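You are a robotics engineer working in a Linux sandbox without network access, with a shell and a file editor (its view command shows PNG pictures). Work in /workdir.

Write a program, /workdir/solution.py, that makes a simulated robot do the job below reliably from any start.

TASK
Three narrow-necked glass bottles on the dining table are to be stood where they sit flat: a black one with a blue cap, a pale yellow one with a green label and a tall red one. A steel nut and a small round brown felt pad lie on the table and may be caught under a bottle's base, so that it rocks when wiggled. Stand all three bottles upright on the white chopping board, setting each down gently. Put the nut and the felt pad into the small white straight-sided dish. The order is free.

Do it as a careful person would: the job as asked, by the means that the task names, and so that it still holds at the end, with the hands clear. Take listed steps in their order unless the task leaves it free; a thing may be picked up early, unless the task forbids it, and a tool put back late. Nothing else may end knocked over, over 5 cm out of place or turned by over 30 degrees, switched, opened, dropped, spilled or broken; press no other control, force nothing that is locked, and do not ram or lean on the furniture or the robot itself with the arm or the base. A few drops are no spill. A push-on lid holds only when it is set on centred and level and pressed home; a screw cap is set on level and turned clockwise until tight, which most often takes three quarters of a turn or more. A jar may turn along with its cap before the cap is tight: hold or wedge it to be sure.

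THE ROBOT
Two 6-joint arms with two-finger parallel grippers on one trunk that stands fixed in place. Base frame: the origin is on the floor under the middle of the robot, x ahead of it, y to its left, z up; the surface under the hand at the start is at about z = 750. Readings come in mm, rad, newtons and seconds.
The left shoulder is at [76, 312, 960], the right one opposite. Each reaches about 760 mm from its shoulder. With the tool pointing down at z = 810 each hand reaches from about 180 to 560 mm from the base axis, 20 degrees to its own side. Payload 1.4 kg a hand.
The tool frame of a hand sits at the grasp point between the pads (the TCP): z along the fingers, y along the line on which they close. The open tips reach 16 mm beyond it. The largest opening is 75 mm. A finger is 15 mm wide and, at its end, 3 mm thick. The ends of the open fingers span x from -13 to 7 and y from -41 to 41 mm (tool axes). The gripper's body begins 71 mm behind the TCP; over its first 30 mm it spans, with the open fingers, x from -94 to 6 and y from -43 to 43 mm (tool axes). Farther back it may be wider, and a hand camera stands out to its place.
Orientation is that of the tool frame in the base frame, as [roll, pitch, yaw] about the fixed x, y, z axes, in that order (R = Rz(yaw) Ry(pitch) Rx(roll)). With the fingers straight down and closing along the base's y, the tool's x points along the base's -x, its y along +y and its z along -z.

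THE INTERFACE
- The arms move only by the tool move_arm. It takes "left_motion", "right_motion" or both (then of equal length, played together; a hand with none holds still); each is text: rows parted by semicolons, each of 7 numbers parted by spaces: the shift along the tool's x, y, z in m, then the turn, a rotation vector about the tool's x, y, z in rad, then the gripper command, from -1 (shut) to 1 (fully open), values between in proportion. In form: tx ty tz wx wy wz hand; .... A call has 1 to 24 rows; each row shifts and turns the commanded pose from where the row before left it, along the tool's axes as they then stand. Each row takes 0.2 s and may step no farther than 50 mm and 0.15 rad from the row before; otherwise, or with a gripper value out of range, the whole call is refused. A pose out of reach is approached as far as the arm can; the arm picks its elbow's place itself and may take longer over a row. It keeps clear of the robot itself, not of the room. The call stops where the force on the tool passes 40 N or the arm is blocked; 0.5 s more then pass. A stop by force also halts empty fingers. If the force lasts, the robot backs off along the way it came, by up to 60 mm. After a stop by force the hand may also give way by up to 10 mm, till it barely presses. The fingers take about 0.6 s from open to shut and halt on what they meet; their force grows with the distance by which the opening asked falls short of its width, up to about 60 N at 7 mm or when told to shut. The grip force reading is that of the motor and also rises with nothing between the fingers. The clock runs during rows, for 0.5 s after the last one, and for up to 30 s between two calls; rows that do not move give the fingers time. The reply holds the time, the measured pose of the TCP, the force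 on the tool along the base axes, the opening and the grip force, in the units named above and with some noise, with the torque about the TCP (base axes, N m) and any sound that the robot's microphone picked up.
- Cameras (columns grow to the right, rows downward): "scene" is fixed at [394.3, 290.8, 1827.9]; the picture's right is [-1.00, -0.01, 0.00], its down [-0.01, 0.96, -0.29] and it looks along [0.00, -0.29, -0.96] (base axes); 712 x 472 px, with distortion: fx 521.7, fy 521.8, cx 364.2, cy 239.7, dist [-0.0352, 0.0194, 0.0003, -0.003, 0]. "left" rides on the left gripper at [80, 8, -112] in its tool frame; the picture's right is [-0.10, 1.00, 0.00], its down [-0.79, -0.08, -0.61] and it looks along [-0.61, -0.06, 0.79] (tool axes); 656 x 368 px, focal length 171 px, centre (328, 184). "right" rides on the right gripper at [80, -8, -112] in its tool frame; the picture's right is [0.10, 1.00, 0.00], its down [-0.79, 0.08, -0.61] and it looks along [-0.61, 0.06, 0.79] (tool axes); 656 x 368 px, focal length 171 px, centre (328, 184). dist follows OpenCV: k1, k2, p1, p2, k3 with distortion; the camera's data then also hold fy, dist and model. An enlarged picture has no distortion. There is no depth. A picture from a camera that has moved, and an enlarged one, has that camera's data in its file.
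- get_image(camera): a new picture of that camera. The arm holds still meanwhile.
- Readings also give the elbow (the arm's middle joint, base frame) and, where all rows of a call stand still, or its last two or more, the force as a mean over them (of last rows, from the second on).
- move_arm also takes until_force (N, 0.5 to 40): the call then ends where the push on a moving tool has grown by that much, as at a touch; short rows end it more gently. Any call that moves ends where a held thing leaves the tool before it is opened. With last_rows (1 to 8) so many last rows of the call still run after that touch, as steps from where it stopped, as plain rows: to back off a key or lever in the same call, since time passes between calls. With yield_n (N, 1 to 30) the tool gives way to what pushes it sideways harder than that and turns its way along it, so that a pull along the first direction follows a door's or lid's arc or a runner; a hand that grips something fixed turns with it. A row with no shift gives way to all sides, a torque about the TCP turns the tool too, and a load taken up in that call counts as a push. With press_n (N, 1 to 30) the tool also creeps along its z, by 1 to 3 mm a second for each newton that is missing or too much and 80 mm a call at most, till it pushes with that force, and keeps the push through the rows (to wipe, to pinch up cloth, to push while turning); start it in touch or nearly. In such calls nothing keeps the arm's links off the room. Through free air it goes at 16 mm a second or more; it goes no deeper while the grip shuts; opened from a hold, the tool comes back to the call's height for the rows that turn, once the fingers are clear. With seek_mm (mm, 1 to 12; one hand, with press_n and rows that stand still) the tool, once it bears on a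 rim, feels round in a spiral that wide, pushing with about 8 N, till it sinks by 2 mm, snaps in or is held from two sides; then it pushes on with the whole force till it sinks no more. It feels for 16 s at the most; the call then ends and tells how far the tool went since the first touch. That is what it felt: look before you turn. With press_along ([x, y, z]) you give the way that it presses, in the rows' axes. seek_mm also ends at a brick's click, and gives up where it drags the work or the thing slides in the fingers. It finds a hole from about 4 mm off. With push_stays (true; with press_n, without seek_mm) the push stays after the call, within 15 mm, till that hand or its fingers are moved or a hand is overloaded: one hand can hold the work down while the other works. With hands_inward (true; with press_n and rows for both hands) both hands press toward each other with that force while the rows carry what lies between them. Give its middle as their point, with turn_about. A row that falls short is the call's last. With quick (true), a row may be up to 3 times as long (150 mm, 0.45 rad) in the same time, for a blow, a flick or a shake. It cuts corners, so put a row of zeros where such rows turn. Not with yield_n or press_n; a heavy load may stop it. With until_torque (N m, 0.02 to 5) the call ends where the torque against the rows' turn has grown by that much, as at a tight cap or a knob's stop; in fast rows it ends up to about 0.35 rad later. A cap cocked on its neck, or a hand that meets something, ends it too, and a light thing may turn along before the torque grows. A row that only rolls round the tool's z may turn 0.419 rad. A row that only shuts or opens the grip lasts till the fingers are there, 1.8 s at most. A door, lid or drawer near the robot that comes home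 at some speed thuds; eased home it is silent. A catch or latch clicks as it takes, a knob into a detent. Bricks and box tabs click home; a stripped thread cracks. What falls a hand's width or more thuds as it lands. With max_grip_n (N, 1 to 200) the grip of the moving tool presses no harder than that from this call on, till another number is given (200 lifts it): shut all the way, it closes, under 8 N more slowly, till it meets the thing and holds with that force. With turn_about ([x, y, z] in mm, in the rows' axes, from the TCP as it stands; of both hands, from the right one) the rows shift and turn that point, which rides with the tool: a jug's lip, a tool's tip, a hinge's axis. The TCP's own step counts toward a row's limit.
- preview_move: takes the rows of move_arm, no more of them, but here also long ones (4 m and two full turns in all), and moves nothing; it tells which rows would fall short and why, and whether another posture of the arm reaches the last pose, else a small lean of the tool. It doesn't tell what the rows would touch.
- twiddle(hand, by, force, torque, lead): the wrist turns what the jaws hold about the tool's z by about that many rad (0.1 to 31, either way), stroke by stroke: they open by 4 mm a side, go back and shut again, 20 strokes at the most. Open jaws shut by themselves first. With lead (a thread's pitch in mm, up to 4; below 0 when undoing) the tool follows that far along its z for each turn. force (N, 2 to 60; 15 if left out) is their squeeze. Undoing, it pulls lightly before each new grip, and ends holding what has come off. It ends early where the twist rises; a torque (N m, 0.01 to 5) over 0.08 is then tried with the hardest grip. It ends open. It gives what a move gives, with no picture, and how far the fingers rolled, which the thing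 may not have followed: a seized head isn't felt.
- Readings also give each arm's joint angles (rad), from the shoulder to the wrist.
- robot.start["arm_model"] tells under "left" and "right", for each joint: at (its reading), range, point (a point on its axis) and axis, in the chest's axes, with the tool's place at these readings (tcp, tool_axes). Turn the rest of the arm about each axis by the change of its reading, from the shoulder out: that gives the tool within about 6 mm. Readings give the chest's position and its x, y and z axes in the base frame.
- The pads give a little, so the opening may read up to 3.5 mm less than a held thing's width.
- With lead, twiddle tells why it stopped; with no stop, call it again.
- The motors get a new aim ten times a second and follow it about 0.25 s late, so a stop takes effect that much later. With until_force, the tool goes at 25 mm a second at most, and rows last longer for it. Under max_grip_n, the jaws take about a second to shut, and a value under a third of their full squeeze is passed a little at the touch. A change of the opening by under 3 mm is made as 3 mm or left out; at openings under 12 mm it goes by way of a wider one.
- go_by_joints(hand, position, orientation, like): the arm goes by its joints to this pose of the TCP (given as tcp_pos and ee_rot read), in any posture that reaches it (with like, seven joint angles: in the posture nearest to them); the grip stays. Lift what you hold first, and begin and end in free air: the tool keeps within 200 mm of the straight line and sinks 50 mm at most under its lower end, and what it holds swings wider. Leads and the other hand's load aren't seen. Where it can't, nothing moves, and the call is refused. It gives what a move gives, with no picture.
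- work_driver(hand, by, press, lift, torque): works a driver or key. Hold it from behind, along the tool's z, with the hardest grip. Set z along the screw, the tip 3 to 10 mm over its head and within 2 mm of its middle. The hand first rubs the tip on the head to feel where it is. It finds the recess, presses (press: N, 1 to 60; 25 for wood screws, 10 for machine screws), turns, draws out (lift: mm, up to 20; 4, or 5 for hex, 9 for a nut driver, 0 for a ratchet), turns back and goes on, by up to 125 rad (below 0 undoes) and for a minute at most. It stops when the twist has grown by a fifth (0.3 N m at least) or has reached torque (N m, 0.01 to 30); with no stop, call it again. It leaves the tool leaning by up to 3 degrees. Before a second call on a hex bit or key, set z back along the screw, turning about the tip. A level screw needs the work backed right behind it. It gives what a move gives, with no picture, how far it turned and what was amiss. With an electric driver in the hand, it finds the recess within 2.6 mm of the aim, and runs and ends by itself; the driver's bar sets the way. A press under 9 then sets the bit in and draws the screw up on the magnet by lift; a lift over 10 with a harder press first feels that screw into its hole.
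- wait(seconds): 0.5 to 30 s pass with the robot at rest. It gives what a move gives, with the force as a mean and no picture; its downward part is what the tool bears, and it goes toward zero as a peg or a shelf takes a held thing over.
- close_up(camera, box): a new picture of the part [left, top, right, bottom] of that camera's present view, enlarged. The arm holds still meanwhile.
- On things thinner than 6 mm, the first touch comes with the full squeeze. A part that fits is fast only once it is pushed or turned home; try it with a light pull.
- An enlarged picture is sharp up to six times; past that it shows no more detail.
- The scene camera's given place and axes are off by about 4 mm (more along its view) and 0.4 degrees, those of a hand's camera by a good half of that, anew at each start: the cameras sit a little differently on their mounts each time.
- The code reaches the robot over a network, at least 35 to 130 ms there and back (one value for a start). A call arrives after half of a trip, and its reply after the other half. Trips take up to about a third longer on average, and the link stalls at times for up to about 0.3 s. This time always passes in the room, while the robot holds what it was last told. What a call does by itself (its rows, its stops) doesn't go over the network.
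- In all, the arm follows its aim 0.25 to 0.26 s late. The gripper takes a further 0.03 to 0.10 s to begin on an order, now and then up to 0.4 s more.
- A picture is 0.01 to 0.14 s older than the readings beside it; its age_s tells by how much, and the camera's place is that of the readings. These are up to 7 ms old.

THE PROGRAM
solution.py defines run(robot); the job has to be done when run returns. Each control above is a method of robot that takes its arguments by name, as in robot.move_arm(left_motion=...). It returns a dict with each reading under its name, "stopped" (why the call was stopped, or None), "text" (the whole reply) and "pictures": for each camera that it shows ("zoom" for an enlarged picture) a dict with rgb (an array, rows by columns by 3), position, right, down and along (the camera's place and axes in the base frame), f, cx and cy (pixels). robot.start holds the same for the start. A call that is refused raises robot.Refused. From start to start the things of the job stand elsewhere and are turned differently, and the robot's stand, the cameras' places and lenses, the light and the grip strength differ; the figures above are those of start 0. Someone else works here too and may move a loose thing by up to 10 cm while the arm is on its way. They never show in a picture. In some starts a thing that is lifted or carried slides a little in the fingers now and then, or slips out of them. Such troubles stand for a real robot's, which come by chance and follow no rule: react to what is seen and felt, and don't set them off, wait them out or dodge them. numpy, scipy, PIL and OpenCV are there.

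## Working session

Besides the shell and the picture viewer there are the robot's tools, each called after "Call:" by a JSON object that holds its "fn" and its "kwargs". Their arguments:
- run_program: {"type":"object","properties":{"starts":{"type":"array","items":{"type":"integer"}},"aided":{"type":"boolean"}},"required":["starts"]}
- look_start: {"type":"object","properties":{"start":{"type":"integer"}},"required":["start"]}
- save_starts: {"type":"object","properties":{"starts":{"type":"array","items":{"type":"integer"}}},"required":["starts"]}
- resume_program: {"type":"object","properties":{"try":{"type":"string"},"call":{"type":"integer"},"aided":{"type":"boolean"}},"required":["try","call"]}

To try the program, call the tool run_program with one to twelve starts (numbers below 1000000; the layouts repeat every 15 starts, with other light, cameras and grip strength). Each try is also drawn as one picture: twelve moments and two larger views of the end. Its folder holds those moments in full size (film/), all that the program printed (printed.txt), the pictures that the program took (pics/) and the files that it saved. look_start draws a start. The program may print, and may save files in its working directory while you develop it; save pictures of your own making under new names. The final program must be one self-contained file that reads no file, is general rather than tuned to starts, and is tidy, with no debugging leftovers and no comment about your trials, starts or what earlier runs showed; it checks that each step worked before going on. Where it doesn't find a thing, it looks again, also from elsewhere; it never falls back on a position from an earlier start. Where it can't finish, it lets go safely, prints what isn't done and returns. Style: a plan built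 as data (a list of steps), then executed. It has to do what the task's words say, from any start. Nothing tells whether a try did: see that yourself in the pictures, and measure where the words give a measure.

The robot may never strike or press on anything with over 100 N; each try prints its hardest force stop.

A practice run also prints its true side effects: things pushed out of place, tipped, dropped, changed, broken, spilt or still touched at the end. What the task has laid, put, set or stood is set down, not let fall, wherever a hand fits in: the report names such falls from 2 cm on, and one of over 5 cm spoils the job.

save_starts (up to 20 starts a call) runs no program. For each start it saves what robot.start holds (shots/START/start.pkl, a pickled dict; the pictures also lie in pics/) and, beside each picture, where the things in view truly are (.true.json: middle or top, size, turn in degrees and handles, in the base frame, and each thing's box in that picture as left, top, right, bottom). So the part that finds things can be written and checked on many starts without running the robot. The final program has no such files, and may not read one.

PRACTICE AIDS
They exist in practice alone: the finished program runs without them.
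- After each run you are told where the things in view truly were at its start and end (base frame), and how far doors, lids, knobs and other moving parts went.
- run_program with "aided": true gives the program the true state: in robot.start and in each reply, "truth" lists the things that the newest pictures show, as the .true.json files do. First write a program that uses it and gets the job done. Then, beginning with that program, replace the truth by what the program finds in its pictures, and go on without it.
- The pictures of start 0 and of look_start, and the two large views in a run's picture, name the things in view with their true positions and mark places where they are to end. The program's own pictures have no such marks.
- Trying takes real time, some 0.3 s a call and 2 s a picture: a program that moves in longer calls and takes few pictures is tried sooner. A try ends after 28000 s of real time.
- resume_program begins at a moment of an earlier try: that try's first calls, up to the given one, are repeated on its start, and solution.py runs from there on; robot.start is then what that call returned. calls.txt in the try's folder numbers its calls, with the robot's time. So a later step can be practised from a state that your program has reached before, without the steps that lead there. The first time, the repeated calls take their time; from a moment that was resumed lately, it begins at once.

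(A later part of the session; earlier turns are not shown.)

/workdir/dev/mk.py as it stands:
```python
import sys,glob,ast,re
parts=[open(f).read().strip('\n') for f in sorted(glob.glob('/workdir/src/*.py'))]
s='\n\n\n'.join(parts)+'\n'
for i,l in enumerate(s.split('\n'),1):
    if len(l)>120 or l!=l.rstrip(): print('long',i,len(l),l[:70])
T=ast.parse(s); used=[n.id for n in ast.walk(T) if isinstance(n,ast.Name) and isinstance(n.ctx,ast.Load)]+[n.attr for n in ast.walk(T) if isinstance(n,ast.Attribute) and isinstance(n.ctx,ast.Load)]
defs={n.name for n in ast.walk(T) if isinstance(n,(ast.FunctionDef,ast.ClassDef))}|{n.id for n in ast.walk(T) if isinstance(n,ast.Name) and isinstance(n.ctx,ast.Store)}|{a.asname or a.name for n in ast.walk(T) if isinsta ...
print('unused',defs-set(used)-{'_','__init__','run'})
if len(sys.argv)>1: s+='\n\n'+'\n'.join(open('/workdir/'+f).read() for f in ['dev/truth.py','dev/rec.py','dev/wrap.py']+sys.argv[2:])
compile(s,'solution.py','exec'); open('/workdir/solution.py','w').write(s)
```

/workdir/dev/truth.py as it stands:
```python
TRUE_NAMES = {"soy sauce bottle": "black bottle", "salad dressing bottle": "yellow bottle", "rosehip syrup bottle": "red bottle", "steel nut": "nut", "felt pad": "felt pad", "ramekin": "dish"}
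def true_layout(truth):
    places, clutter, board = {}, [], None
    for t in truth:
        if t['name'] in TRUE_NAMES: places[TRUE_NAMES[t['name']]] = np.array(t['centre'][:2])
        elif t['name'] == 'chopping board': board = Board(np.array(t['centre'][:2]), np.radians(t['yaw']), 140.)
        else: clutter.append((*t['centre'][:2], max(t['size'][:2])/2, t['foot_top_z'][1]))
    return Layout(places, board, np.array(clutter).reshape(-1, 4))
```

```bash
cd /workdir; cat src/52_camera.py src/55_track.py src/60_hand.py; cat dev/mk.sh; cat dev/base.py
```

```text
# ---------------------------------------------------------------- cameras

class Camera:
    """Takes pictures; what derives from it says how the camera's readings are to be corrected."""

    def __init__(self, robot, name):
        self.robot, self.name = robot, name

    def correction(self):
        raise NotImplementedError

    def picture(self):
        return self.robot.get_image(camera=self.name)["pictures"][self.name]

    def view(self, picture):
        return View(picture, *self.correction())

    def close_up(self, box):
        return self.view(self.robot.close_up(camera=self.name, box=box)["pictures"]["zoom"])

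    def panorama(self, view):
        """The view, three times as sharp where it shows the part of the table within reach."""
        pixels = view.project(level_grid(WORK_LOW, WORK_HIGH, 20, TABLE)).reshape(-1, 2)
        size, parts = view.size * 0.345, []
        for cell in itertools.product((0, 0.5, 1), repeat=2):
            corner = (view.size - size) * cell
            if np.all((pixels > corner) & (pixels < corner + size), 1).sum() > 20:
                parts.append(self.close_up([int(v) for v in (*corner, *(corner + size))]))
        return view.merged(parts)


class SceneCamera(Camera):
    """The fixed camera.  What its picture is turned by beyond the play of its mount is the room's own turn."""

    def __init__(self, robot):
        super().__init__(robot, "scene")
        self.room_yaw, self.twist, self.position = 0.0, np.eye(3), np.zeros(3)

    def level(self):
        """Find out from the room's edges how the camera sits on its mount."""
        view = View(self.picture())
        yaw = rotation_vector(room_twist(view, np.eye(3)))[2]
        self.room_yaw = np.clip(yaw, -0.012, 0.012) - yaw
        self.twist, self.position = room_twist(view, np.eye(3), self.room_yaw), view.position
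        if np.linalg.norm(rotation_vector(self.twist)) > 0.03:
            self.twist = np.eye(3)

    def correction(self):
        return self.twist, self.position - self.twist @ self.position

    def look(self):
        return self.view(self.picture())


# ---------------------------------------------------------------- where a hand truly is

JOINT_DOUBT = np.array([0.01, 0.013, 0.01, 0.027, 0.027, 0.04])  # rad by which a joint's reading may be off


def jacobians(hand, q):
    """How the TCP shifts and how the tool turns with each joint (one column a joint)."""
    tcp, axes = arm_points(hand, q + 1e-4 * np.vstack([np.zeros(6), np.eye(6)]))[3:]
    return (tcp[1:] - tcp[0]).T / 1e-4, rotation_vector(axes[1:] @ axes[0].T).T / 1e-4


class Estimate:
    """A Kalman filter over the offsets of an arm's joint readings and the place of the thing at hand."""

    def __init__(self):
        self.state = np.zeros(9)
        self.covariance = np.diag(np.concatenate([JOINT_DOUBT**2, np.zeros(3)]))

    @property
    def offsets(self):
        return self.state[:6]

    @property
    def target(self):
        return self.state[6:]

    def expect(self, point, spread):
        self.state = np.concatenate([self.offsets, point])
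        self.covariance[6:] = self.covariance[:, 6:] = 0
        self.covariance[6:, 6:] = np.diag(np.square(spread))

    def loosen(self, angle):
        self.covariance[:6, :6] += angle**2 * np.eye(6)

    def update(self, misses, slopes, noises, sure):
        """Take in measurements: by how much each misses its forecast, its slopes over the state, its noise.

        A surprise casts doubt on the estimate where the measurement is a sure one, and else on the measurement.
        """
        before = self.state
        for miss, slope, noise, trusted in zip(misses, slopes, noises, sure):
            miss -= slope @ (self.state - before)
            if trusted:
                self.covariance *= np.clip(miss**2 / 3 / (slope @ self.covariance @ slope + noise**2), 1, 10)
            shared = self.covariance @ slope
            variance = max(slope @ shared + noise**2, 0 if trusted else miss**2 / 3)
            self.state = self.state + shared * miss / variance
            self.covariance = self.covariance - np.outer(shared, shared) / variance


# ---------------------------------------------------------------- moving a hand

STIFFNESS = np.array([80.0, 80.0, 80.0, 10.0, 10.0, 10.0])  # N m a rad
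DEAD_BAND = np.array([3.0, 8.0, 8.0, 6.0, 3.0, 4.0]) / 1000  # rad by which friction holds a joint back
ROW_SHIFT, ROW_TURN, ROWS = 45.0, 0.14, 24


def sag_per_newton(hand, q):
    """How far each joint's command has to lead for one newton hanging from the TCP."""
    return jacobians(hand, q)[0][2] / 1000 / STIFFNESS


class Hand(Camera):
    """One arm with its camera.  Poses are true ones: it allows for sag, friction and the error of its readings."""

    def __init__(self, robot, name):
        super().__init__(robot, name)
        self.reading, self.estimate = robot.start, Estimate()
        self.aim = self.read_pose()  # the pose last commanded
        self.opening = FULL_OPENING  # the opening last commanded
        self.held = 0.0  # the width of what the fingers hold
        self.grip_height = TABLE  # how high the TCP was when it took that up
        self.settle()

    def settle(self):
        """Make the present posture the goal, with nothing borne."""
        self.goal, self.load = self.read_joints(), 0.0
        self.trim, self.drift = np.zeros(6), np.zeros(6)

    def read(self, key):
        return self.reading[f"{self.name}_{key}"]

    def read_pose(self):
        return np.array(self.read("tcp_pos"), float), Rotation.from_euler("xyz", self.read("ee_rot")).as_matrix()

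    def read_joints(self):
        return joints_for(self.name, *self.read_pose())[0]

    @property
    def joints(self):
        return self.read_joints() + self.estimate.offsets

    @property
    def tcp(self):
        return arm_points(self.name, self.joints)[3]

    @property
    def axes(self):
        return arm_points(self.name, self.joints)[4]

    @property
    def target(self):
        return self.estimate.target.copy()

    def correction(self):
        tcp, axes = self.read_pose()
        twist = self.axes @ axes.T
        return twist, self.tcp - twist @ tcp

    def look(self, room_yaw=None):
        """A view of the hand camera.  With room_yaw, the room's edges in it tell how the hand is truly turned."""
        picture = self.picture()
        self.estimate.loosen(0.002)
        if room_yaw is not None:
            twist = self.correction()[0]
            miss = rotation_vector(room_twist(View(picture), twist, room_yaw) @ twist.T)
            slopes = np.hstack([jacobians(self.name, self.joints)[1], np.zeros((3, 3))])
            self.estimate.update(miss, slopes, (0.004, 0.004, 0.035), (True, True, False))
        return self.view(picture)

    def observe(self, point, depth_noise):
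        """Take in that the camera sees the target at a point, less surely along its line of sight."""
        ray = unit(point - self.tcp - self.axes @ CAMERA)
        side = unit(np.cross(ray, self.axes[:, 0]))
        ways = np.array([side, np.cross(ray, side), ray])
        shift, turn = jacobians(self.name, self.joints)
        slopes = np.hstack([shift + np.cross(turn.T, point - self.tcp).T, -np.eye(3)])
        self.estimate.update(ways @ (self.target - point), ways @ slopes, (1.0, 1.0, depth_noise), (True, True, False))

    def observe_height(self, z):
        """Take in that the TCP is at a known height."""
        slope = np.concatenate([jacobians(self.name, self.joints)[0][2], np.zeros(3)])
        self.estimate.update([z - self.tcp[2]], [slope], [0.7], [True])

    def deflection(self):
        return joints_for(self.name, *self.aim)[0] - self.read_joints() - DEAD_BAND * self.drift

    def borne(self):
        """The weight that hangs from the hand, told by how far the joints give; below 0 it presses down."""
        sag = sag_per_newton(self.name, self.joints) / DEAD_BAND
        return sag @ ((self.deflection() - self.trim) / DEAD_BAND) / (sag @ sag)

    def holds(self):
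        return self.held > 0 and abs(self.read("opening") - self.held) < 3 and self.read("grasp_force") > 8

    def send(self, poses, **options):
        """Command poses, one a row, and make sure that the arm was not stopped and has lost nothing."""
        rows, (point, frame) = [], self.aim
        for next_point, next_frame in poses:
            turn = rotation_vector(frame.T @ next_frame)
            parts = int(max(np.linalg.norm(next_point - point) / ROW_SHIFT, np.linalg.norm(turn) / ROW_TURN)) + 1
            for left in range(parts, 0, -1):
                shift = (next_point - point) / left
                row = (*(shift @ frame / 1000), *(turn / parts), 2 * self.opening / FULL_OPENING - 1)
                point, frame = point + shift, frame @ rotation(turn / parts)
                rows.append((" ".join(f"{v:.6f}" for v in row), (point, frame)))
        for first in range(0, len(rows), ROWS):
            texts, aims = zip(*rows[first:first + ROWS])
            try:
                self.reading = self.robot.move_arm(**{f"{self.name}_motion": "; ".join(texts)}, **options)
            except self.robot.Refused as refusal:
                raise Trouble(f"a move of the {self.name} arm was refused: {refusal}") from refusal
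            self.aim = self.read_pose() if self.reading["stopped"] else aims[-1]
            trouble = self.reading["stopped"]
            if self.held and not self.holds():
                self.reading = self.robot.wait(seconds=1.0)
                trouble = trouble if self.holds() else f"the {self.name} hand lost its grip"
            if trouble:
                self.settle()
                raise Trouble(trouble)

    def follow(self, way, speed, load=None, load_step=0.8):
        """Pass through joint angles, easing in and out, while the load goes over to a new value."""
        way = np.vstack([self.goal, np.clip(way - self.estimate.offsets, JOINT_LOW + 0.02, JOINT_HIGH - 0.02)])
        loads = np.linspace(self.load, self.load if load is None else load, len(way))
        points, axes = arm_points(self.name, way)[3:]
        turns = Rotation.from_matrix(axes)
        effort = np.max([np.linalg.norm(np.diff(points, axis=0), axis=1) / (0.2 * speed),
                         (turns[:-1].inv() * turns[1:]).magnitude() / np.clip(speed / 1200, 0.03, 0.115),
                         abs(np.diff(loads)) / load_step], 0)
        run = np.concatenate([[0], np.cumsum(effort + 1e-6)])
        calls = int(np.ceil(run[-1] / (ROWS - 2)))
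        count = int(np.ceil(run[-1] / calls)) + (2 if run[-1] > 2 else 1)
        pace = np.minimum(3, np.minimum(np.arange(1, count + 1), np.arange(count, 0, -1)))
        self.goal = self.read_joints()
        for call in range(calls):
            poses = []
            for station in (call + np.cumsum(pace) / pace.sum()) / calls * run[-1]:
                q = np.array([np.interp(station, run, joint) for joint in way.T])
                self.drift = np.clip(self.drift + (q - self.goal) / 0.002, -1, 1)
                self.goal, self.load = q, np.interp(station, run, loads)
                lead = self.trim + DEAD_BAND * self.drift + self.load * sag_per_newton(self.name, q)
                poses.append(arm_points(self.name, q + lead)[3:])
            self.send(poses)
            if abs(self.read_joints() - self.goal).max() > 0.2:
                self.settle()
                raise Trouble(f"the {self.name} arm does not follow")

    def learn(self):
        """In free air: take up what the model of the joints leaves over."""
        if self.load:
            self.load = max(0.01, self.borne())
        left_over = self.deflection() - self.load * sag_per_newton(self.name, self.joints)
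        self.trim += 0.4 * (np.clip(left_over, -0.03, 0.03) - self.trim)

    def move(self, points, axes, speed, **loading):
        """Straight lines through poses, the last of which may be in touch with something."""
        point, frame = arm_points(self.name, self.goal + self.estimate.offsets)[3:]
        points = np.vstack([point, points])
        turns = Rotation.from_matrix(np.concatenate([[frame], np.broadcast_to(axes, (len(points) - 1, 3, 3))]))
        stations = np.linspace(0, len(points) - 1, max(9, 3 * len(points)))[1:]
        dense = np.stack([np.interp(stations, range(len(points)), axis) for axis in points.T], -1)
        way, slack = joints_for(self.name, dense, Slerp(range(len(points)), turns)(stations).as_matrix())
        if slack.min() < -10:
            raise Trouble(f"that is out of the {self.name} arm's reach")
        self.follow(way, speed, **loading)

    def go(self, points, axes, speed, tolerance=np.inf):
        """A move that ends in free air, corrected until it is within tolerance of its end."""
        self.move(points, axes, speed)
        self.learn()
        point, axes = np.reshape(points, (-1, 3))[-1], np.reshape(axes, (-1, 3, 3))[-1]
        for _ in range(3):
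            if np.linalg.norm(point - self.tcp) < tolerance:
                break
            self.move(point, axes, 40)
            self.learn()

    def travel(self, q, posts):
        """Go to a posture by the joints, round or over the posts."""
        self.follow(route(self.name, self.goal + self.estimate.offsets, q, posts)[1:], 200)
        if not self.load and abs(self.deflection()).max() > 0.05:  # the arm has replaced a command by one of its own
            self.aim = self.read_pose()
            self.settle()
            self.follow(q[None], 80)
        self.learn()
        self.estimate.loosen(0.003)

    def open(self, opening):
        self.opening, self.held = min(opening, FULL_OPENING), 0.0
        self.send([self.aim] * 2, max_grip_n=200)

    def grip(self, name, narrowest, widest, force=200):
        """Shut the fingers on a thing, which has to be of the expected width."""
        self.opening = 0.0
        self.send([self.aim] * 2, max_grip_n=force)
        if not narrowest < self.read("opening") < widest:
            raise Trouble(f"the fingers missed the {name}")
        self.held, self.grip_height = self.read("opening"), self.tcp[2]


cd /workdir; python3 dev/mk.py "$@"; date
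import pickle,json,time,glob,os
for f in ['src/10_head.py','src/20_kin.py','src/30_plan.py','src/40_cam.py','src/45_match.py','src/50_find.py','dev/truth.py']: exec(open('/workdir/'+f).read())
np.set_printoptions(precision=2,suppress=True,linewidth=190)
def load_pic(run,n):
    f=glob.glob(f'{run}/pics/{n+1:03d}_*.png')[0]
    p=json.load(open(f[:-4]+'.json')); p['rgb']=cv2.cvtColor(cv2.imread(f),cv2.COLOR_BGR2RGB); return p
def rpose(r,h): return np.array(r[h+'_tcp_pos'],float),Rotation.from_euler('xyz',r[h+'_ee_rot']).as_matrix()
def jac(h,q):
    p,R=arm_points(h,q)[3:]; J=np.zeros((6,6))
    for i in range(6):
        p2,R2=arm_points(h,q+1e-5*np.eye(6)[i])[3:]; J[:3,i]=(p2-p)/1e-5/1000; J[3:,i]=rotation_vector(R2@R.T)/1e-5
    return J
INV={v:k for k,v in TRUE_NAMES.items()}; INV['board']='chopping board'
def runs(*pats):
    out=[]
    for p in pats: out+=sorted(glob.glob(f'/workdir/runs/{p}'),key=lambda r:(r.split('/')[-1][:3],int(r.split('start')[-1])))
    return [r for r in out if os.path.exists(r+'/meta.pkl')]
def meta(run):
    M=pickle.load(open(run+'/meta.pkl','rb')); fs=[f for f in sorted(glob.glob(run+'/pics/*.png')) if not os.path.basename(f).startswith('000')]
    for m,f in zip([m for m in M if m['call'] not in ('move_arm','wait')],fs): m['file']=f
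    return M
def pic(m):
    f=m['file']; p=json.load(open(f[:-4]+'.json')); p['rgb']=cv2.cvtColor(cv2.imread(f),cv2.COLOR_BGR2RGB); return p
def montage(ims,cols,name='m0.png',labels=None):
    h=max(i.shape[0] for i in ims); w=max(i.shape[1] for i in ims); rows=-(-len(ims)//cols)
    out=np.zeros((rows*h,cols*w,3),np.uint8)
    for k,i in enumerate(ims):
        if i.ndim==2: i=np.dstack([i]*3)
        i=np.ascontiguousarray(np.clip(i,0,255).astype(np.uint8))
        if labels: cv2.putText(i,str(labels[k]),(2,11),0,.4,(0,255,0),1)
        out[k//cols*h:k//cols*h+i.shape[0],k%cols*w:k%cols*w+i.shape[1]]=i
    cv2.imwrite('/workdir/'+name,out[...,::-1])
def grid(c,half,step,z):
    a=np.arange(-half,half+step/2,step); return at_height(np.stack(np.meshgrid(c[0]+a,c[1]+a,indexing='ij'),-1),z)
def hand_of(m): return m['kw']['camera']
def hand_views(M):
    """yield (m, twisted View) for the hand pictures, chaining the twist as the program does"""
    tw={h:np.eye(3) for h in ARM_BASE}
    for m in M:
        if 'file' not in m or hand_of(m)=='scene': continue
        h=hand_of(m); p=pic(m)
        if m['call']=='get_image':
            if m['tag'][0] in('cap_far','small_far'): tw[h]=np.eye(3)
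            tw[h]=room_twist(View(p),tw[h])
        m['twist']=tw[h]; yield m
def cached(run):
    f=run+'/meta2.pkl'
    if not os.path.exists(f):
        M=meta(run); list(hand_views(M)); pickle.dump(M,open(f,'wb'))
    return pickle.load(open(f,'rb'))
def view_of(m):
    if 'twist' in m: p=np.array(m['last'][hand_of(m)+'_tcp_pos'],float); return View(pic(m),m['twist'],p-m['twist']@p)
    return View(pic(m))
def tr(m,name): return m['truth'][INV[name]]

def scene_view(m):
    p=pic(m); v0=View(p); T=room_twist(v0,np.eye(3)); return View(p,T,v0.position-T@v0.position)
ALL=('006_start2','008*','009*')
def big_view(M,m):
    v=scene_view(m); k=M.index(m) if False else [x['n'] for x in M].index(m['n']); tiles=[]
    for x in M[k+1:]:
        if x['tag']!='tile' or 'file' not in x: break
        t=View(pic(x)); t.axes=t.axes@(View(pic(m)).axes.T@v.axes); tiles.append(t)
    return v.merged(tiles),len(tiles)
_b=best_of; last={}
def best_of(points,score): last['p'],last['s']=points,score; return _b(points,score)
def false(c,r=30):
    s=last['s']*(np.linalg.norm(last['p'][...,:2]-c[:2],axis=-1)>r); return _b(last['p'],s)
def draw_cyl(im,v,top,r,h,col):
    for z in (0,-h):
        P=v.project(top+at_height(r*heading(np.linspace(0,2*np.pi,50)),z)); cv2.polylines(im,[np.rint(P*16).astype(np.int32)],True,col,1,cv2.LINE_AA,4)
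def cross(im,v,p,col):
    u=v.project(p); cv2.drawMarker(im,(int(u[0]),int(u[1])),col,cv2.MARKER_CROSS,14,1)
```

Call:
{"fn": "run_program", "kwargs": {"starts": [230,217,229,111,2,5], "aided": true}}

```text
start 230: the program ran to its end; ended at 239 s after 210 calls; force stops 0; side effects: none; picture: runs/020_start230/film.png
truly, at the start (base frame, mm): soy sauce bottle middle [342.0, 70.0, 835.0], turned -180.0 degrees; chopping board middle [590.0, -80.0, 755.0], turned -90.0 degrees; steel nut middle [323.0, 169.0, 753.0], turned 43.0 degrees; ramekin middle [297.0, -146.0, 773.0], turned 167.0 degrees; salad dressing bottle middle [487.0, -390.0, 845.0], turned 154.0 degrees; felt pad middle [343.0, -302.0, 752.0], turned -94.0 degrees; rosehip syrup bottle middle [712.0, 180.0, 875.0], turned -117.0 degrees
truly, at the end (base frame, mm): soy sauce bottle middle [530.0, -24.0, 846.0], turned -175.0 degrees; chopping board middle [590.0, -80.0, 755.0], turned -90.0 degrees; steel nut middle [297.0, -144.0, 760.0], turned 9.0 degrees; ramekin middle [297.0, -146.0, 773.0], turned 167.0 degrees; salad dressing bottle middle [550.0, -108.0, 856.0], turned -173.0 degrees; felt pad middle [287.0, -154.0, 756.0], turned 0.0 degrees; rosehip syrup bottle middle [636.0, -43.0, 886.0], turned -135.0 degrees
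Done: the bottles stand on the board, and the nut and the felt pad lie in the dish.

start 217: the program ran to its end; ended at 275 s after 226 calls; force stops 0; side effects: none; picture: runs/020_start217/film.png
truly, at the start (base frame, mm): soy sauce bottle middle [288.0, 222.0, 835.0], turned 125.0 degrees; chopping board middle [586.0, -7.0, 755.0], turned -85.0 degrees; steel nut middle [415.0, 263.0, 753.0], turned 127.0 degrees; ramekin middle [390.0, 53.0, 773.0], turned -115.0 degrees; salad dressing bottle middle [513.0, -271.0, 845.0], turned 51.0 degrees; felt pad middle [394.0, -36.0, 752.0], turned 79.0 degrees; rosehip syrup bottle middle [524.0, 311.0, 875.0], turned -72.0 degrees
truly, at the end (base frame, mm): soy sauce bottle middle [544.0, 67.0, 846.0], turned 97.0 degrees; chopping board middle [586.0, -7.0, 755.0], turned -85.0 degrees; steel nut middle [385.0, 55.0, 761.0], turned 95.0 degrees; ramekin middle [390.0, 53.0, 773.0], turned -115.0 degrees; salad dressing bottle middle [552.0, -47.0, 856.0], turned 75.0 degrees; felt pad middle [386.0, 58.0, 756.0], turned 121.0 degrees; rosehip syrup bottle middle [622.0, 28.0, 886.0], turned -101.0 degrees
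felt pad: the felt pad is not where it was seen
Done: the bottles stand on the board, and the nut and the felt pad lie in the dish.

start 229: the program ran to its end; ended at 239 s after 221 calls; force stops 0; side effects: none; picture: runs/020_start229/film.png
truly, at the start (base frame, mm): soy sauce bottle middle [396.0, 112.0, 835.0], turned -47.0 degrees; chopping board middle [590.0, -30.0, 755.0], turned -90.0 degrees; steel nut middle [508.0, 188.0, 753.0], turned -43.0 degrees; ramekin middle [300.0, -60.0, 773.0], turned 66.0 degrees; salad dressing bottle middle [472.0, -316.0, 845.0], turned -125.0 degrees; felt pad middle [285.0, -195.0, 752.0], turned -43.0 degrees; rosehip syrup bottle middle [596.0, 231.0, 875.0], turned 151.0 degrees
truly, at the end (base frame, mm): soy sauce bottle middle [545.0, 9.0, 846.0], turned -48.0 degrees; chopping board middle [590.0, -30.0, 755.0], turned -90.0 degrees; steel nut middle [294.0, -56.0, 761.0], turned -122.0 degrees; ramekin middle [300.0, -60.0, 773.0], turned 66.0 degrees; salad dressing bottle middle [607.0, -57.0, 856.0], turned -98.0 degrees; felt pad middle [296.0, -64.0, 756.0], turned -3.0 degrees; rosehip syrup bottle middle [630.0, 56.0, 886.0], turned 136.0 degrees
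felt pad: the felt pad is not where it was seen
Done: the bottles stand on the board, and the nut and the felt pad lie in the dish.

start 111: the program ran to its end; ended at 255 s after 244 calls; force stops 0; side effects: none; picture: runs/020_start111/film.png
truly, at the start (base frame, mm): soy sauce bottle middle [303.0, 114.0, 835.0], turned 169.0 degrees; chopping board middle [575.0, -137.0, 755.0], turned -96.0 degrees; steel nut middle [425.0, 90.0, 753.0], turned -158.0 degrees; ramekin middle [346.0, -26.0, 773.0], turned -130.0 degrees; salad dressing bottle middle [339.0, -297.0, 845.0], turned -144.0 degrees; felt pad middle [369.0, -212.0, 752.0], turned 156.0 degrees; rosehip syrup bottle middle [503.0, 180.0, 875.0], turned -155.0 degrees; egg cup middle [600.0, -450.0, 776.0], turned -90.0 degrees
truly, at the end (base frame, mm): soy sauce bottle middle [533.0, -142.0, 846.0], turned 126.0 degrees; chopping board middle [575.0, -137.0, 755.0], turned -96.0 degrees; steel nut middle [345.0, -23.0, 761.0], turned -174.0 degrees; ramekin middle [346.0, -26.0, 773.0], turned -130.0 degrees; salad dressing bottle middle [610.0, -177.0, 856.0], turned -162.0 degrees; felt pad middle [345.0, -30.0, 756.0], turned -176.0 degrees; rosehip syrup bottle middle [542.0, -50.0, 886.0], turned -175.0 degrees
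red bottle: the left hand lost its grip
Done: the bottles stand on the board, and the nut and the felt pad lie in the dish.

start 2: the program ran to its end; ended at 222 s after 213 calls; force stops 0; side effects: none; picture: runs/020_start2/film.png
truly, at the start (base frame, mm): soy sauce bottle middle [404.0, 244.0, 835.0], turned 100.0 degrees; chopping board middle [590.0, -30.0, 755.0], turned -90.0 degrees; steel nut middle [277.0, 132.0, 753.0], turned 101.0 degrees; ramekin middle [395.0, 31.0, 773.0], turned -24.0 degrees; salad dressing bottle middle [389.0, -339.0, 845.0], turned 61.0 degrees; felt pad middle [400.0, -110.0, 752.0], turned -23.0 degrees; rosehip syrup bottle middle [505.0, 256.0, 875.0], turned 96.0 degrees; used cereal bowl middle [600.0, 400.0, 780.0], turned -90.0 degrees
truly, at the end (base frame, mm): soy sauce bottle middle [549.0, 57.0, 846.0], turned 82.0 degrees; chopping board middle [590.0, -30.0, 755.0], turned -90.0 degrees; steel nut middle [392.0, 36.0, 761.0], turned 97.0 degrees; ramekin middle [395.0, 31.0, 773.0], turned -24.0 degrees; salad dressing bottle middle [556.0, -61.0, 856.0], turned 93.0 degrees; felt pad middle [393.0, 28.0, 756.0], turned -9.0 degrees; rosehip syrup bottle middle [631.0, 8.0, 886.0], turned 72.0 degrees
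Done: the bottles stand on the board, and the nut and the felt pad lie in the dish.

start 5: the program ran to its end; ended at 243 s after 206 calls; force stops 0; side effects: none; picture: runs/020_start5/film.png
truly, at the start (base frame, mm): soy sauce bottle middle [342.0, 70.0, 835.0], turned -180.0 degrees; chopping board middle [590.0, -80.0, 755.0], turned -90.0 degrees; steel nut middle [323.0, 169.0, 753.0], turned 43.0 degrees; ramekin middle [297.0, -146.0, 773.0], turned 167.0 degrees; salad dressing bottle middle [487.0, -390.0, 845.0], turned 154.0 degrees; felt pad middle [343.0, -302.0, 752.0], turned -94.0 degrees; rosehip syrup bottle middle [712.0, 180.0, 875.0], turned -117.0 degrees
truly, at the end (base frame, mm): soy sauce bottle middle [548.0, 4.0, 846.0], turned -171.0 degrees; chopping board middle [590.0, -80.0, 755.0], turned -90.0 degrees; steel nut middle [295.0, -146.0, 761.0], turned 7.0 degrees; ramekin middle [297.0, -146.0, 773.0], turned 167.0 degrees; salad dressing bottle middle [549.0, -108.0, 856.0], turned -173.0 degrees; felt pad middle [291.0, -148.0, 756.0], turned -45.0 degrees; rosehip syrup bottle middle [637.0, -48.0, 886.0], turned -138.0 degrees
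Done: the bottles stand on the board, and the nut and the felt pad lie in the dish.
```

```bash
cd /workdir; ls runs/020_start230; grep -n -i "slide" runs/020_start*/log.txt | awk '{print}' | head -90 | cut -c1-150 | awk 'NR%1==0' | head -70; cat dev/mk.py | head -40; ls dev
```

```text
calls.txt
ev.pkl
film
film.png
log.txt
meta.pkl
pics
printed.txt
solution.py
import sys,glob,ast,re
parts=[open(f).read().strip('\n') for f in sorted(glob.glob('/workdir/src/*.py'))]
s='\n\n\n'.join(parts)+'\n'
for i,l in enumerate(s.split('\n'),1):
    if len(l)>120 or l!=l.rstrip(): print('long',i,len(l),l[:70])
T=ast.parse(s); used=[n.id for n in ast.walk(T) if isinstance(n,ast.Name) and isinstance(n.ctx,ast.Load)]+[n.attr for n in ast.walk(T) if isinstance(n,ast.Attribute) and isinstance(n.ctx,ast.Load)]
defs={n.name for n in ast.walk(T) if isinstance(n,(ast.FunctionDef,ast.ClassDef))}|{n.id for n in ast.walk(T) if isinstance(n,ast.Name) and isinstance(n.ctx,ast.Store)}|{a.asname or a.name for n in ast.walk(T) if isinstance(n,(ast.Import,ast.ImportFrom)) for a in n.names}|{n.attr for n in ast.walk(T) if isinstance(n,ast.Attribute) and isinstance(n.ctx,ast.Store)}|{n.arg for n in ast.walk(T) if isinstance(n,ast.arg)}
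print('unused',defs-set(used)-{'_','__init__','run'})
if len(sys.argv)>1: s+='\n\n'+'\n'.join(open('/workdir/'+f).read() for f in ['dev/truth.py','dev/rec.py','dev/wrap.py']+sys.argv[2:])
compile(s,'solution.py','exec'); open('/workdir/solution.py','w').write(s)
a1.py
base.py
e1.py
e2.py
e3.py
e4.py
ed.py
fit.py
fr.py
good_v1.py
kin.py
manh.py
mk.py
mk.sh
mk3.sh
plans.py
rec.py
t.py
t_aim.py
t_aim2.py
t_arm.py
t_cap.py
t_ekf.py
t_held.py
t_scene.py
t_slide.py
t_small.py
truth.py
wrap.py
x_blind.py
```

```bash
cd /workdir; cat dev/wrap.py dev/rec.py dev/x_blind.py; head -60 runs/020_start230/log.txt | cut -c1-190
```

```text
# ======== dev logging
INV = {v: k for k, v in TRUE_NAMES.items()}
_run = run
R = None
def tru(n):
    t = R.truth.get(INV.get(n, n))
    return '' if t is None else f"{np.r_[t['centre'][:2], t['foot_top_z']].round().astype(int)} t{t['tilt']}"
CUR = [None]
def st(hand, tag):
    log(f'{R.n:3d} {tag:9s}', hand.tcp, 'e', hand.read_pose()[0]-arm_points(hand.name, hand.goal)[3], f'w {hand.load:.1f} {hand.borne():.1f} op', hand.read('opening'), '|', tru(CUR[0]))
def wrap(cls, name, before=None, after=None):
    f = getattr(cls, name)
    static = isinstance(cls.__dict__[name], staticmethod)
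    def g(*a, **k):
        if before: before(*a, **k)
        r = f(*a, **k)
        if after: after(r, *a, **k)
        return r
    setattr(cls, name, staticmethod(g) if static else g)
def _ex(job, s):
    CUR[0] = s.name
    log('==', s.name, s.hand, np.round(np.degrees([v for v in s[2:6] if np.ndim(v) == 0])), s[5] if np.ndim(s[5]) else '', round(s.cost))
wrap(Job, 'execute', _ex)
def _sv(r, job):
    L = job.layout
    def e(n):
        t = R.truth.get(INV[n]); return '-' if n not in L.places else f'{L.places[n].round().astype(int)}' + (f'{np.linalg.norm(L.places[n]-t["centre"][:2]):.0f}' if t else '')
    log(f'{R.n:3d} SURVEY', *[f'{n[:3]} {e(n)}' for n in ('dish', *THINGS)], 'board', L.board and (L.board.centre, round(np.degrees(L.board.yaw)), int(L.board.back)), 'clutter', len(L.clutter))
def _tag(t):
    def f(*a, **k): R.tag = t
    return f
wrap(Job, 'survey', _tag('survey'), _sv)
wrap(Job, 'search', lambda job: log('SEARCH', job.missing()))
for fn in ('find_cap', 'find_rim', 'find_small', 'find_small_close', 'find_bottle', 'find_dish', 'find_board'):
    def mk(fn, f=globals()[fn]):
        def g(*a, **k):
            r = f(*a, **k); SC.append(f'{fn[5:8]} {r.score:.2f}'); FOUND[0] = r; return r
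        return g
    globals()[fn] = mk(fn)
SC, FOUND = [], [None]
def _flush(*a, **k):
    if SC: log('      scores', *SC); SC.clear()
wrap(Job, 'survey', None, _flush)
def _sg0(job, hand, name, reach, level=True): R.tag = ('sight', name); hand._t0 = hand.target
def _sg(r, job, hand, name, reach, level=True):
    log(f'{R.n:3d} sight', *SC, 'miss', FOUND[0].point-hand._t0, 'rel', (hand.target-hand.tcp)@hand.axes, 'off', (hand.estimate.offsets*1000).round().astype(int), '|', tru(name)); SC.clear()
wrap(Job, 'sight', _sg0, _sg)
wrap(Hand, 'grip', lambda h, *a: st(h, 'at'), lambda r, h, *a: st(h, 'shut'))
wrap(Hand, 'open', lambda h, *a: st(h, 'to open'), lambda r, h, *a: st(h, 'opened'))
wrap(Job, 'take_weight', None, lambda r, h, b: st(h, 'taken'))
wrap(Job, 'touch_down', None, lambda r, h, *a: st(h, 'touched'))
wrap(Load, 'check_slide', _tag('slide'), lambda r, l, h, v: (st(h, f'sl {l.slide:.0f} {SC[-1][4:]} foot {(h.tcp-l.lever)[2]-l.slide:.0f}'), SC.clear()))
wrap(Job, 'back_off', lambda j, h, s: st(h, 'TROUBLE'), lambda r, j, h, s: st(h, 'backed'))
wrap(Job, 'park', _flush)
EV = []
def ev(hand, kind, *data): EV.append((hand.name, kind, hand.read_joints(), hand.load, R.n, CUR[0], R.truth.get(INV.get(CUR[0])), *data))
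_rt = room_twist; TW = [None]
def room_twist(*a):
    TW[0] = _rt(*a); return TW[0]
def _lk0(hand, room_yaw=None): TW[0] = None
wrap(Hand, 'look', _lk0, lambda r, h, room_yaw=None: ev(h, 'look', TW[0]))
wrap(Hand, 'observe', lambda h, p, dn: ev(h, 'observe', (p-h.tcp)@h.axes, dn))
wrap(Hand, 'observe_height', lambda h, z: ev(h, 'height', z))
wrap(Hand, 'travel', None, lambda r, h, *a: ev(h, 'travel'))
wrap(Hand, 'grip', None, lambda r, h, *a: ev(h, 'grip'))
wrap(Load, 'check_slide', None, lambda r, l, h, v: ev(h, 'carry', l.slide))
wrap(Estimate, 'expect', lambda e, p, s: EV.append((id(e), 'expect', np.array(p), s)))
wrap(Hand, '__init__', None, lambda r, h, *a: EV.append((id(h.estimate), 'new', h.name)))
_print = print
def print(*a, **k):
    _print(*a, **k)
    if 'file' not in k: _print('PRINT', *a, file=LOG, flush=True)
def run(robot):
    global R
    R = Rec(robot)
    try: _run(R)
    finally: R.save(); pickle.dump(EV, open('ev.pkl', 'wb'))
import pickle, time
np.set_printoptions(precision=1, suppress=True, linewidth=200)
LOG = open('log.txt', 'w')
def log(*a):
    print(*a, file=LOG, flush=True)
class Rec:
    def __init__(self, robot):
        self.r, self.start, self.Refused = robot, robot.start, robot.Refused
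        self.n, self.meta, self.tag, self.truth = 0, [], None, {}
        self.last = {k: v for k, v in robot.start.items() if k not in ('pictures', 'arm_model', 'text')}
        self.keep(robot.start); self.spent = {}; self.t0 = time.time()
    def keep(self, r):
        for t in r.get('truth', []): self.truth[t['name']] = t
    def __getattr__(self, name):
        def call(**kw):
            t0 = time.time(); r = getattr(self.r, name)(**kw); self.spent[name] = self.spent.get(name, 0)+time.time()-t0; self.n += 1; self.keep(r)
            if 'time' in r: self.last = {k: v for k, v in r.items() if k not in ('pictures', 'text', 'truth')}
            self.meta.append(dict(n=self.n, call=name, kw=kw, tag=self.tag, last=self.last, truth=dict(self.truth), text=r['text'][:300] if r['stopped'] else None))
            if r['stopped']: log('   STOP', self.n, r['stopped'])
            snd = [l for l in r['text'].split('\n') if 'sound' in l.lower() or 'heard' in l.lower()]
            if snd: log('   SOUND', self.n, snd)
            return r
        return call
    def save(self):
        log('real', round(time.time()-self.t0), {k: round(v) for k, v in self.spent.items()}, 'calls', self.n)
        pickle.dump(self.meta, open('meta.pkl', 'wb'))


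# dev test: the fixed camera is blind to some things
_rec = recognise
BLIND = {0: ['nut'], 1: ['felt pad', 'black bottle'], 2: ['dish', 'yellow bottle'], 3: ['board', 'red bottle', 'nut']}
def recognise(view, white, layout):
    k = int(abs(R.start['left_tcp_pos'][0]*10+R.start['right_tcp_pos'][1]*10)) % 4
    r = _rec(view, white, layout)
    if view.position[2] > 1500:
        log('BLIND', BLIND[k])
        for n in BLIND[k]:
            if n == 'board': r = Layout(r.places, layout.board, r.clutter)
            else: r = r.moved(n, layout.places[n]) if n in layout.places else r.without(n)
        return r
    log('   hand view', *SC, {n: (r.places[n].round(), tru(n)) for n in r.places}, r.board); SC.clear()
    return r
 13 SURVEY dis [ 304 -148]7 bla [349  65]9 yel [ 493 -391]6 red [719 174]9 fel [ 349 -303]6 nut [329 165]7 board (array([592., -80.]), 270, 140) clutter 21
      scores boa 0.94 dis 0.83 bot 0.89 bot 0.93 bot 0.92 sma 0.89 sma 0.95
== yellow bottle right [ 30. -12.  21.] [ 552. -108.] 8
 16 sight cap 1.02 miss [-1.2  0.8 -7.5] rel [-8.8 -0.7 74.3] off [  0 -13 -15  24  -1   1] | [ 487 -390  750  940] t0
 19 sight cap 1.00 miss [-2.5  0.1  3.4] rel [-16.3   0.4  27.2] off [  1   0 -15  11  -3  -8] | [ 487 -390  750  940] t0
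 22 sight cap 1.02 miss [ 3.5 -0.7  0.4] rel [-15.5   0.3  -7.6] off [  1  -1 -14  10  -2 -10] | [ 487 -390  750  940] t0
 22 at        [ 490.1 -390.9  922.3] e [-0.5 -0.2 -0.6] w 0.0 -0.1 op 75.1 | [ 487 -390  750  940] t0
 23 shut      [ 490.6 -391.3  922.6] e [-0.  -0.6 -0.3] w 0.0 -0.1 op 30.9 | [ 487 -391  750  940] t0
 25 taken     [ 491.8 -391.7  927.2] e [ 1.1 -0.4 -0.4] w 4.9 4.9 op 30.9 | [ 487 -391  753  943] t0
 28 sl 0 0.82 foot 772 [ 491.2 -391.4  944.5] e [ 1.3 -0.2 -0.3] w 4.4 4.4 op 30.9 | [ 488 -391  771  961] t0
 31 sl 0 0.85 foot 773 [ 512.6 -278.8  945.3] e [-2.4 -0.4 -0.2] w 4.9 4.9 op 30.9 | [ 509 -280  772  962] t0
 34 sl 0 0.87 foot 773 [ 518.3 -259.2  945.7] e [-0.8  0.5  0.3] w 4.6 4.6 op 30.9 | [ 515 -260  772  962] t0
 37 sl 0 0.89 foot 774 [ 536.9 -167.4  946.7] e [-2.6 -1.6  1.3] w 4.8 4.8 op 30.9 | [ 535 -168  774  964] t0
 41 sl 0 0.92 foot 773 [ 551.6 -108.3  945.8] e [0.1 0.6 0.8] w 4.4 4.4 op 30.9 | [ 550 -108  772  962] t0
 44 to open   [ 551.7 -107.6  932.8] e [ 0.   1.2 -0.8] w 0.0 -0.0 op 30.9 | [ 550 -108  761  951] t0
 45 opened    [ 551.8 -108.   933. ] e [ 0.1  0.8 -0.6] w 0.0 0.0 op 59.8 | [ 550 -108  761  951] t0
 48 sight cap 0.97 miss [ 2.  -0.4 -1.8] rel [-10.5  -1.2  71.3] off [  3  -5 -15  16  -6 -27] | [ 550 -108  761  951] t0
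 58 SURVEY dis [ 304 -148]7 bla [349  65]9 yel [ 556 -110]7 red [719 174]9 fel [ 349 -303]6 nut [329 165]7 board (array([592., -80.]), 270, 140) clutter 23
      scores boa 0.90 dis 0.83 bot 0.89 bot 0.91 bot 0.92 sma 0.88 sma 0.95
== red bottle left [ 20. -11. -31.] [632. -44.] 7
 61 sight cap 1.00 miss [-3.3  3.1 10. ] rel [-23.4   3.4  70.1] off [ -2  20   6 -24  -2   1] | [ 712  180  750 1000] t0
 64 sight cap 1.00 miss [-6.9  6.  -6.4] rel [-13.8   2.1  36.3] off [-11   6   2  21  17   8] | [ 712  180  750 1000] t0
 67 sight cap 1.01 miss [-2.1  0.5  0.4] rel [-16.9  -0.1  -6.8] off [-11   8  -1  23  19   9] | [ 712  180  750 1000] t0
 67 at        [712.  177.7 981.6] e [-0.9  0.3 -0.7] w 0.0 -0.1 op 75.1 | [ 712  180  750 1000] t0
 68 shut      [712.1 178.  981.6] e [-0.8  0.6 -0.7] w 0.0 -0.1 op 30.3 | [ 712  180  750 1000] t0
 69 taken     [711.9 177.7 986. ] e [-0.2 -0.3 -0.6] w 6.4 6.4 op 30.3 | [ 710  180  750 1001] t1
 75 sl 0 0.82 foot 766 [711.5 178.5 997.2] e [ 0.8  0.4 -4.8] w 7.7 7.8 op 30.3 | [ 710  180  762 1013] t1
 78 sl 0 0.82 foot 774 [ 694.1  122.  1005.2] e [ 1.7 -0.9  1. ] w 7.4 7.4 op 30.3 | [ 696  126  770 1021] t0
 81 sl 0 0.85 foot 773 [ 673.1   65.4 1004.2] e [ 0.7 -1.9  0.2] w 7.1 7.1 op 30.3 | [ 674   68  768 1019] t1
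 86 sl 0 0.84 foot 775 [ 631.9  -43.5 1007.1] e [-1.2  0.1  2.4] w 6.9 6.9 op 30.3 | [ 633  -40  772 1022] t1
 91 to open   [633.6 -44.  992.2] e [ 0.8 -0.1 -0.4] w 0.0 -0.7 op 30.3 | [ 635  -42  761 1012] t1
 92 opened    [633.2 -44.5 992.9] e [ 0.3 -0.6  0.3] w 0.0 -0.8 op 60.2 | [ 636  -43  761 1011] t0
 95 sight cap 1.02 miss [-0.7  0.2 -0.5] rel [-20.   -0.6  69.3] off [-11   7   0  30  22  12] | [ 636  -43  761 1011] t0
106 SURVEY dis [ 304 -148]7 bla [349  65]9 yel [ 556 -110]7 red [642 -47]7 fel [ 349 -303]6 nut [329 165]7 board (array([592., -80.]), 270, 140) clutter 19
      scores boa 0.83 dis 0.83 bot 0.89 bot 0.91 bot 0.97 sma 0.88 sma 0.95
== black bottle left [ 30. -39. -35.] [532. -28.] 6
109 sight cap 1.00 miss [-9.6  1.7  2. ] rel [-11.   -1.5  72.7] off [-8  2  5 23 26 12] | [342  70 750 920] t0
112 sight cap 1.02 miss [-8.4  6.4  1.1] rel [-16.    0.6  28.1] off [-8  4  5 20 28 13] | [342  70 750 920] t0
115 sight cap 1.00 miss [-5.1  4.1 -0.5] rel [-14.7  -0.5 -10.9] off [-8  7  4 19 28 13] | [342  70 750 920] t0
115 at        [345.4  65.5 902.5] e [ 0.5  0.2 -1. ] w 0.0 0.1 op 75.1 | [342  70 750 920] t0
116 shut      [346.7  65.4 904.1] e [1.8 0.1 0.7] w 0.0 -0.1 op 29.2 | [342  70 750 920] t0
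118 taken     [349.7  62.7 915.3] e [ 2.9 -2.6  6.3] w 3.9 3.9 op 29.2 | [346  67 759 930] t1
121 sl 0 0.82 foot 775 [347.2  65.5 928.8] e [ 0.8 -0.1  2.3] w 3.4 3.4 op 29.6 | [343  70 774 945] t1
124 sl 0 0.86 foot 771 [447.9  14.5 924.7] e [-1.2  0.2 -1.3] w 3.1 3.1 op 29.6 | [443  18 772 942] t0
128 sl 0 0.80 foot 772 [535.1 -28.1 925.9] e [-0.   0.7 -1.2] w 3.4 3.4 op 29.2 | [529 -24 772 943] t1
131 to open   [534.1 -28.8 912.8] e [-1.1 -0.1 -2.4] w 0.0 0.2 op 29.2 | [530 -23 761 931] t0
132 opened    [534.2 -28.8 912.9] e [-1.  -0.1 -2.3] w 0.0 0.2 op 60.5 | [530 -24 761 931] t0
135 sight cap 1.02 miss [-3.2  5.2 -4.2] rel [-7.3 -0.8 65.5] off [-9  3  2 28 29 11] | [530 -24 761 931] t0
145 SURVEY dis [ 304 -148]7 bla [537 -28]8 yel [ 556 -110]7 red [642 -47]7 fel [ 349 -303]6 nut [329 165]7 board (array([592., -80.]), 270, 140) clutter 19
      scores boa 0.76 dis 0.83 bot 0.94 bot 0.91 bot 0.97 sma 0.89 sma 0.95
== felt pad right [-61.  90.  32.  84.]  5
148 sight sma 0.86 miss [-1.9  0.3  3.9] rel [-0.8 -4.8 84.7] off [ -1  -5 -19  11   4 -31] | [ 343 -302  750  754] t0
151 sight sma 0.75 miss [-0.3  1.5  2.7] rel [ 1.7  1.  26.4] off [ -1  -4 -19  10   4 -31] | [ 343 -302  750  754] t0
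154 touched   [ 346.9 -303.1  768.8] e [-1.4  0.6 10.7] w 0.0 -3.5 op 49.6 | [ 343 -302  750  754] t0
156 sight sma 0.67 miss [-0.   1.2  0. ] rel [-0.   1.6 12.4] off [ -3   5 -22   4   4 -32] | [ 343 -302  750  754] t0
156 at        [ 347.7 -303.9  766.4] e [-1.4  0.6 10.7] w 0.0 -3.6 op 49.6 | [ 343 -302  750  754] t0
157 shut      [ 349.8 -304.   766.5] e [ 0.8  0.5 10.8] w 0.0 -4.2 op 21.1 | [ 344 -302  750  754] t0
161 sight rim 0.69 miss [-2.  3.  0.] rel [-9.   5.4 28. ] off [ -3   6 -21   9 -10 -30] | [ 297 -146  750  795] t0
163 to open   [ 292.9 -152.3  772.9] e [-0.4 -0.8  2.3] w 0.0 -3.1 op 21.1 | [ 289 -152  754  761] t6
164 opened    [ 291.9 -152.2  773. ] e [-1.3 -0.7  2.4] w 0.0 -4.0 op 27.9 | [ 288 -153  754  758] t0
```

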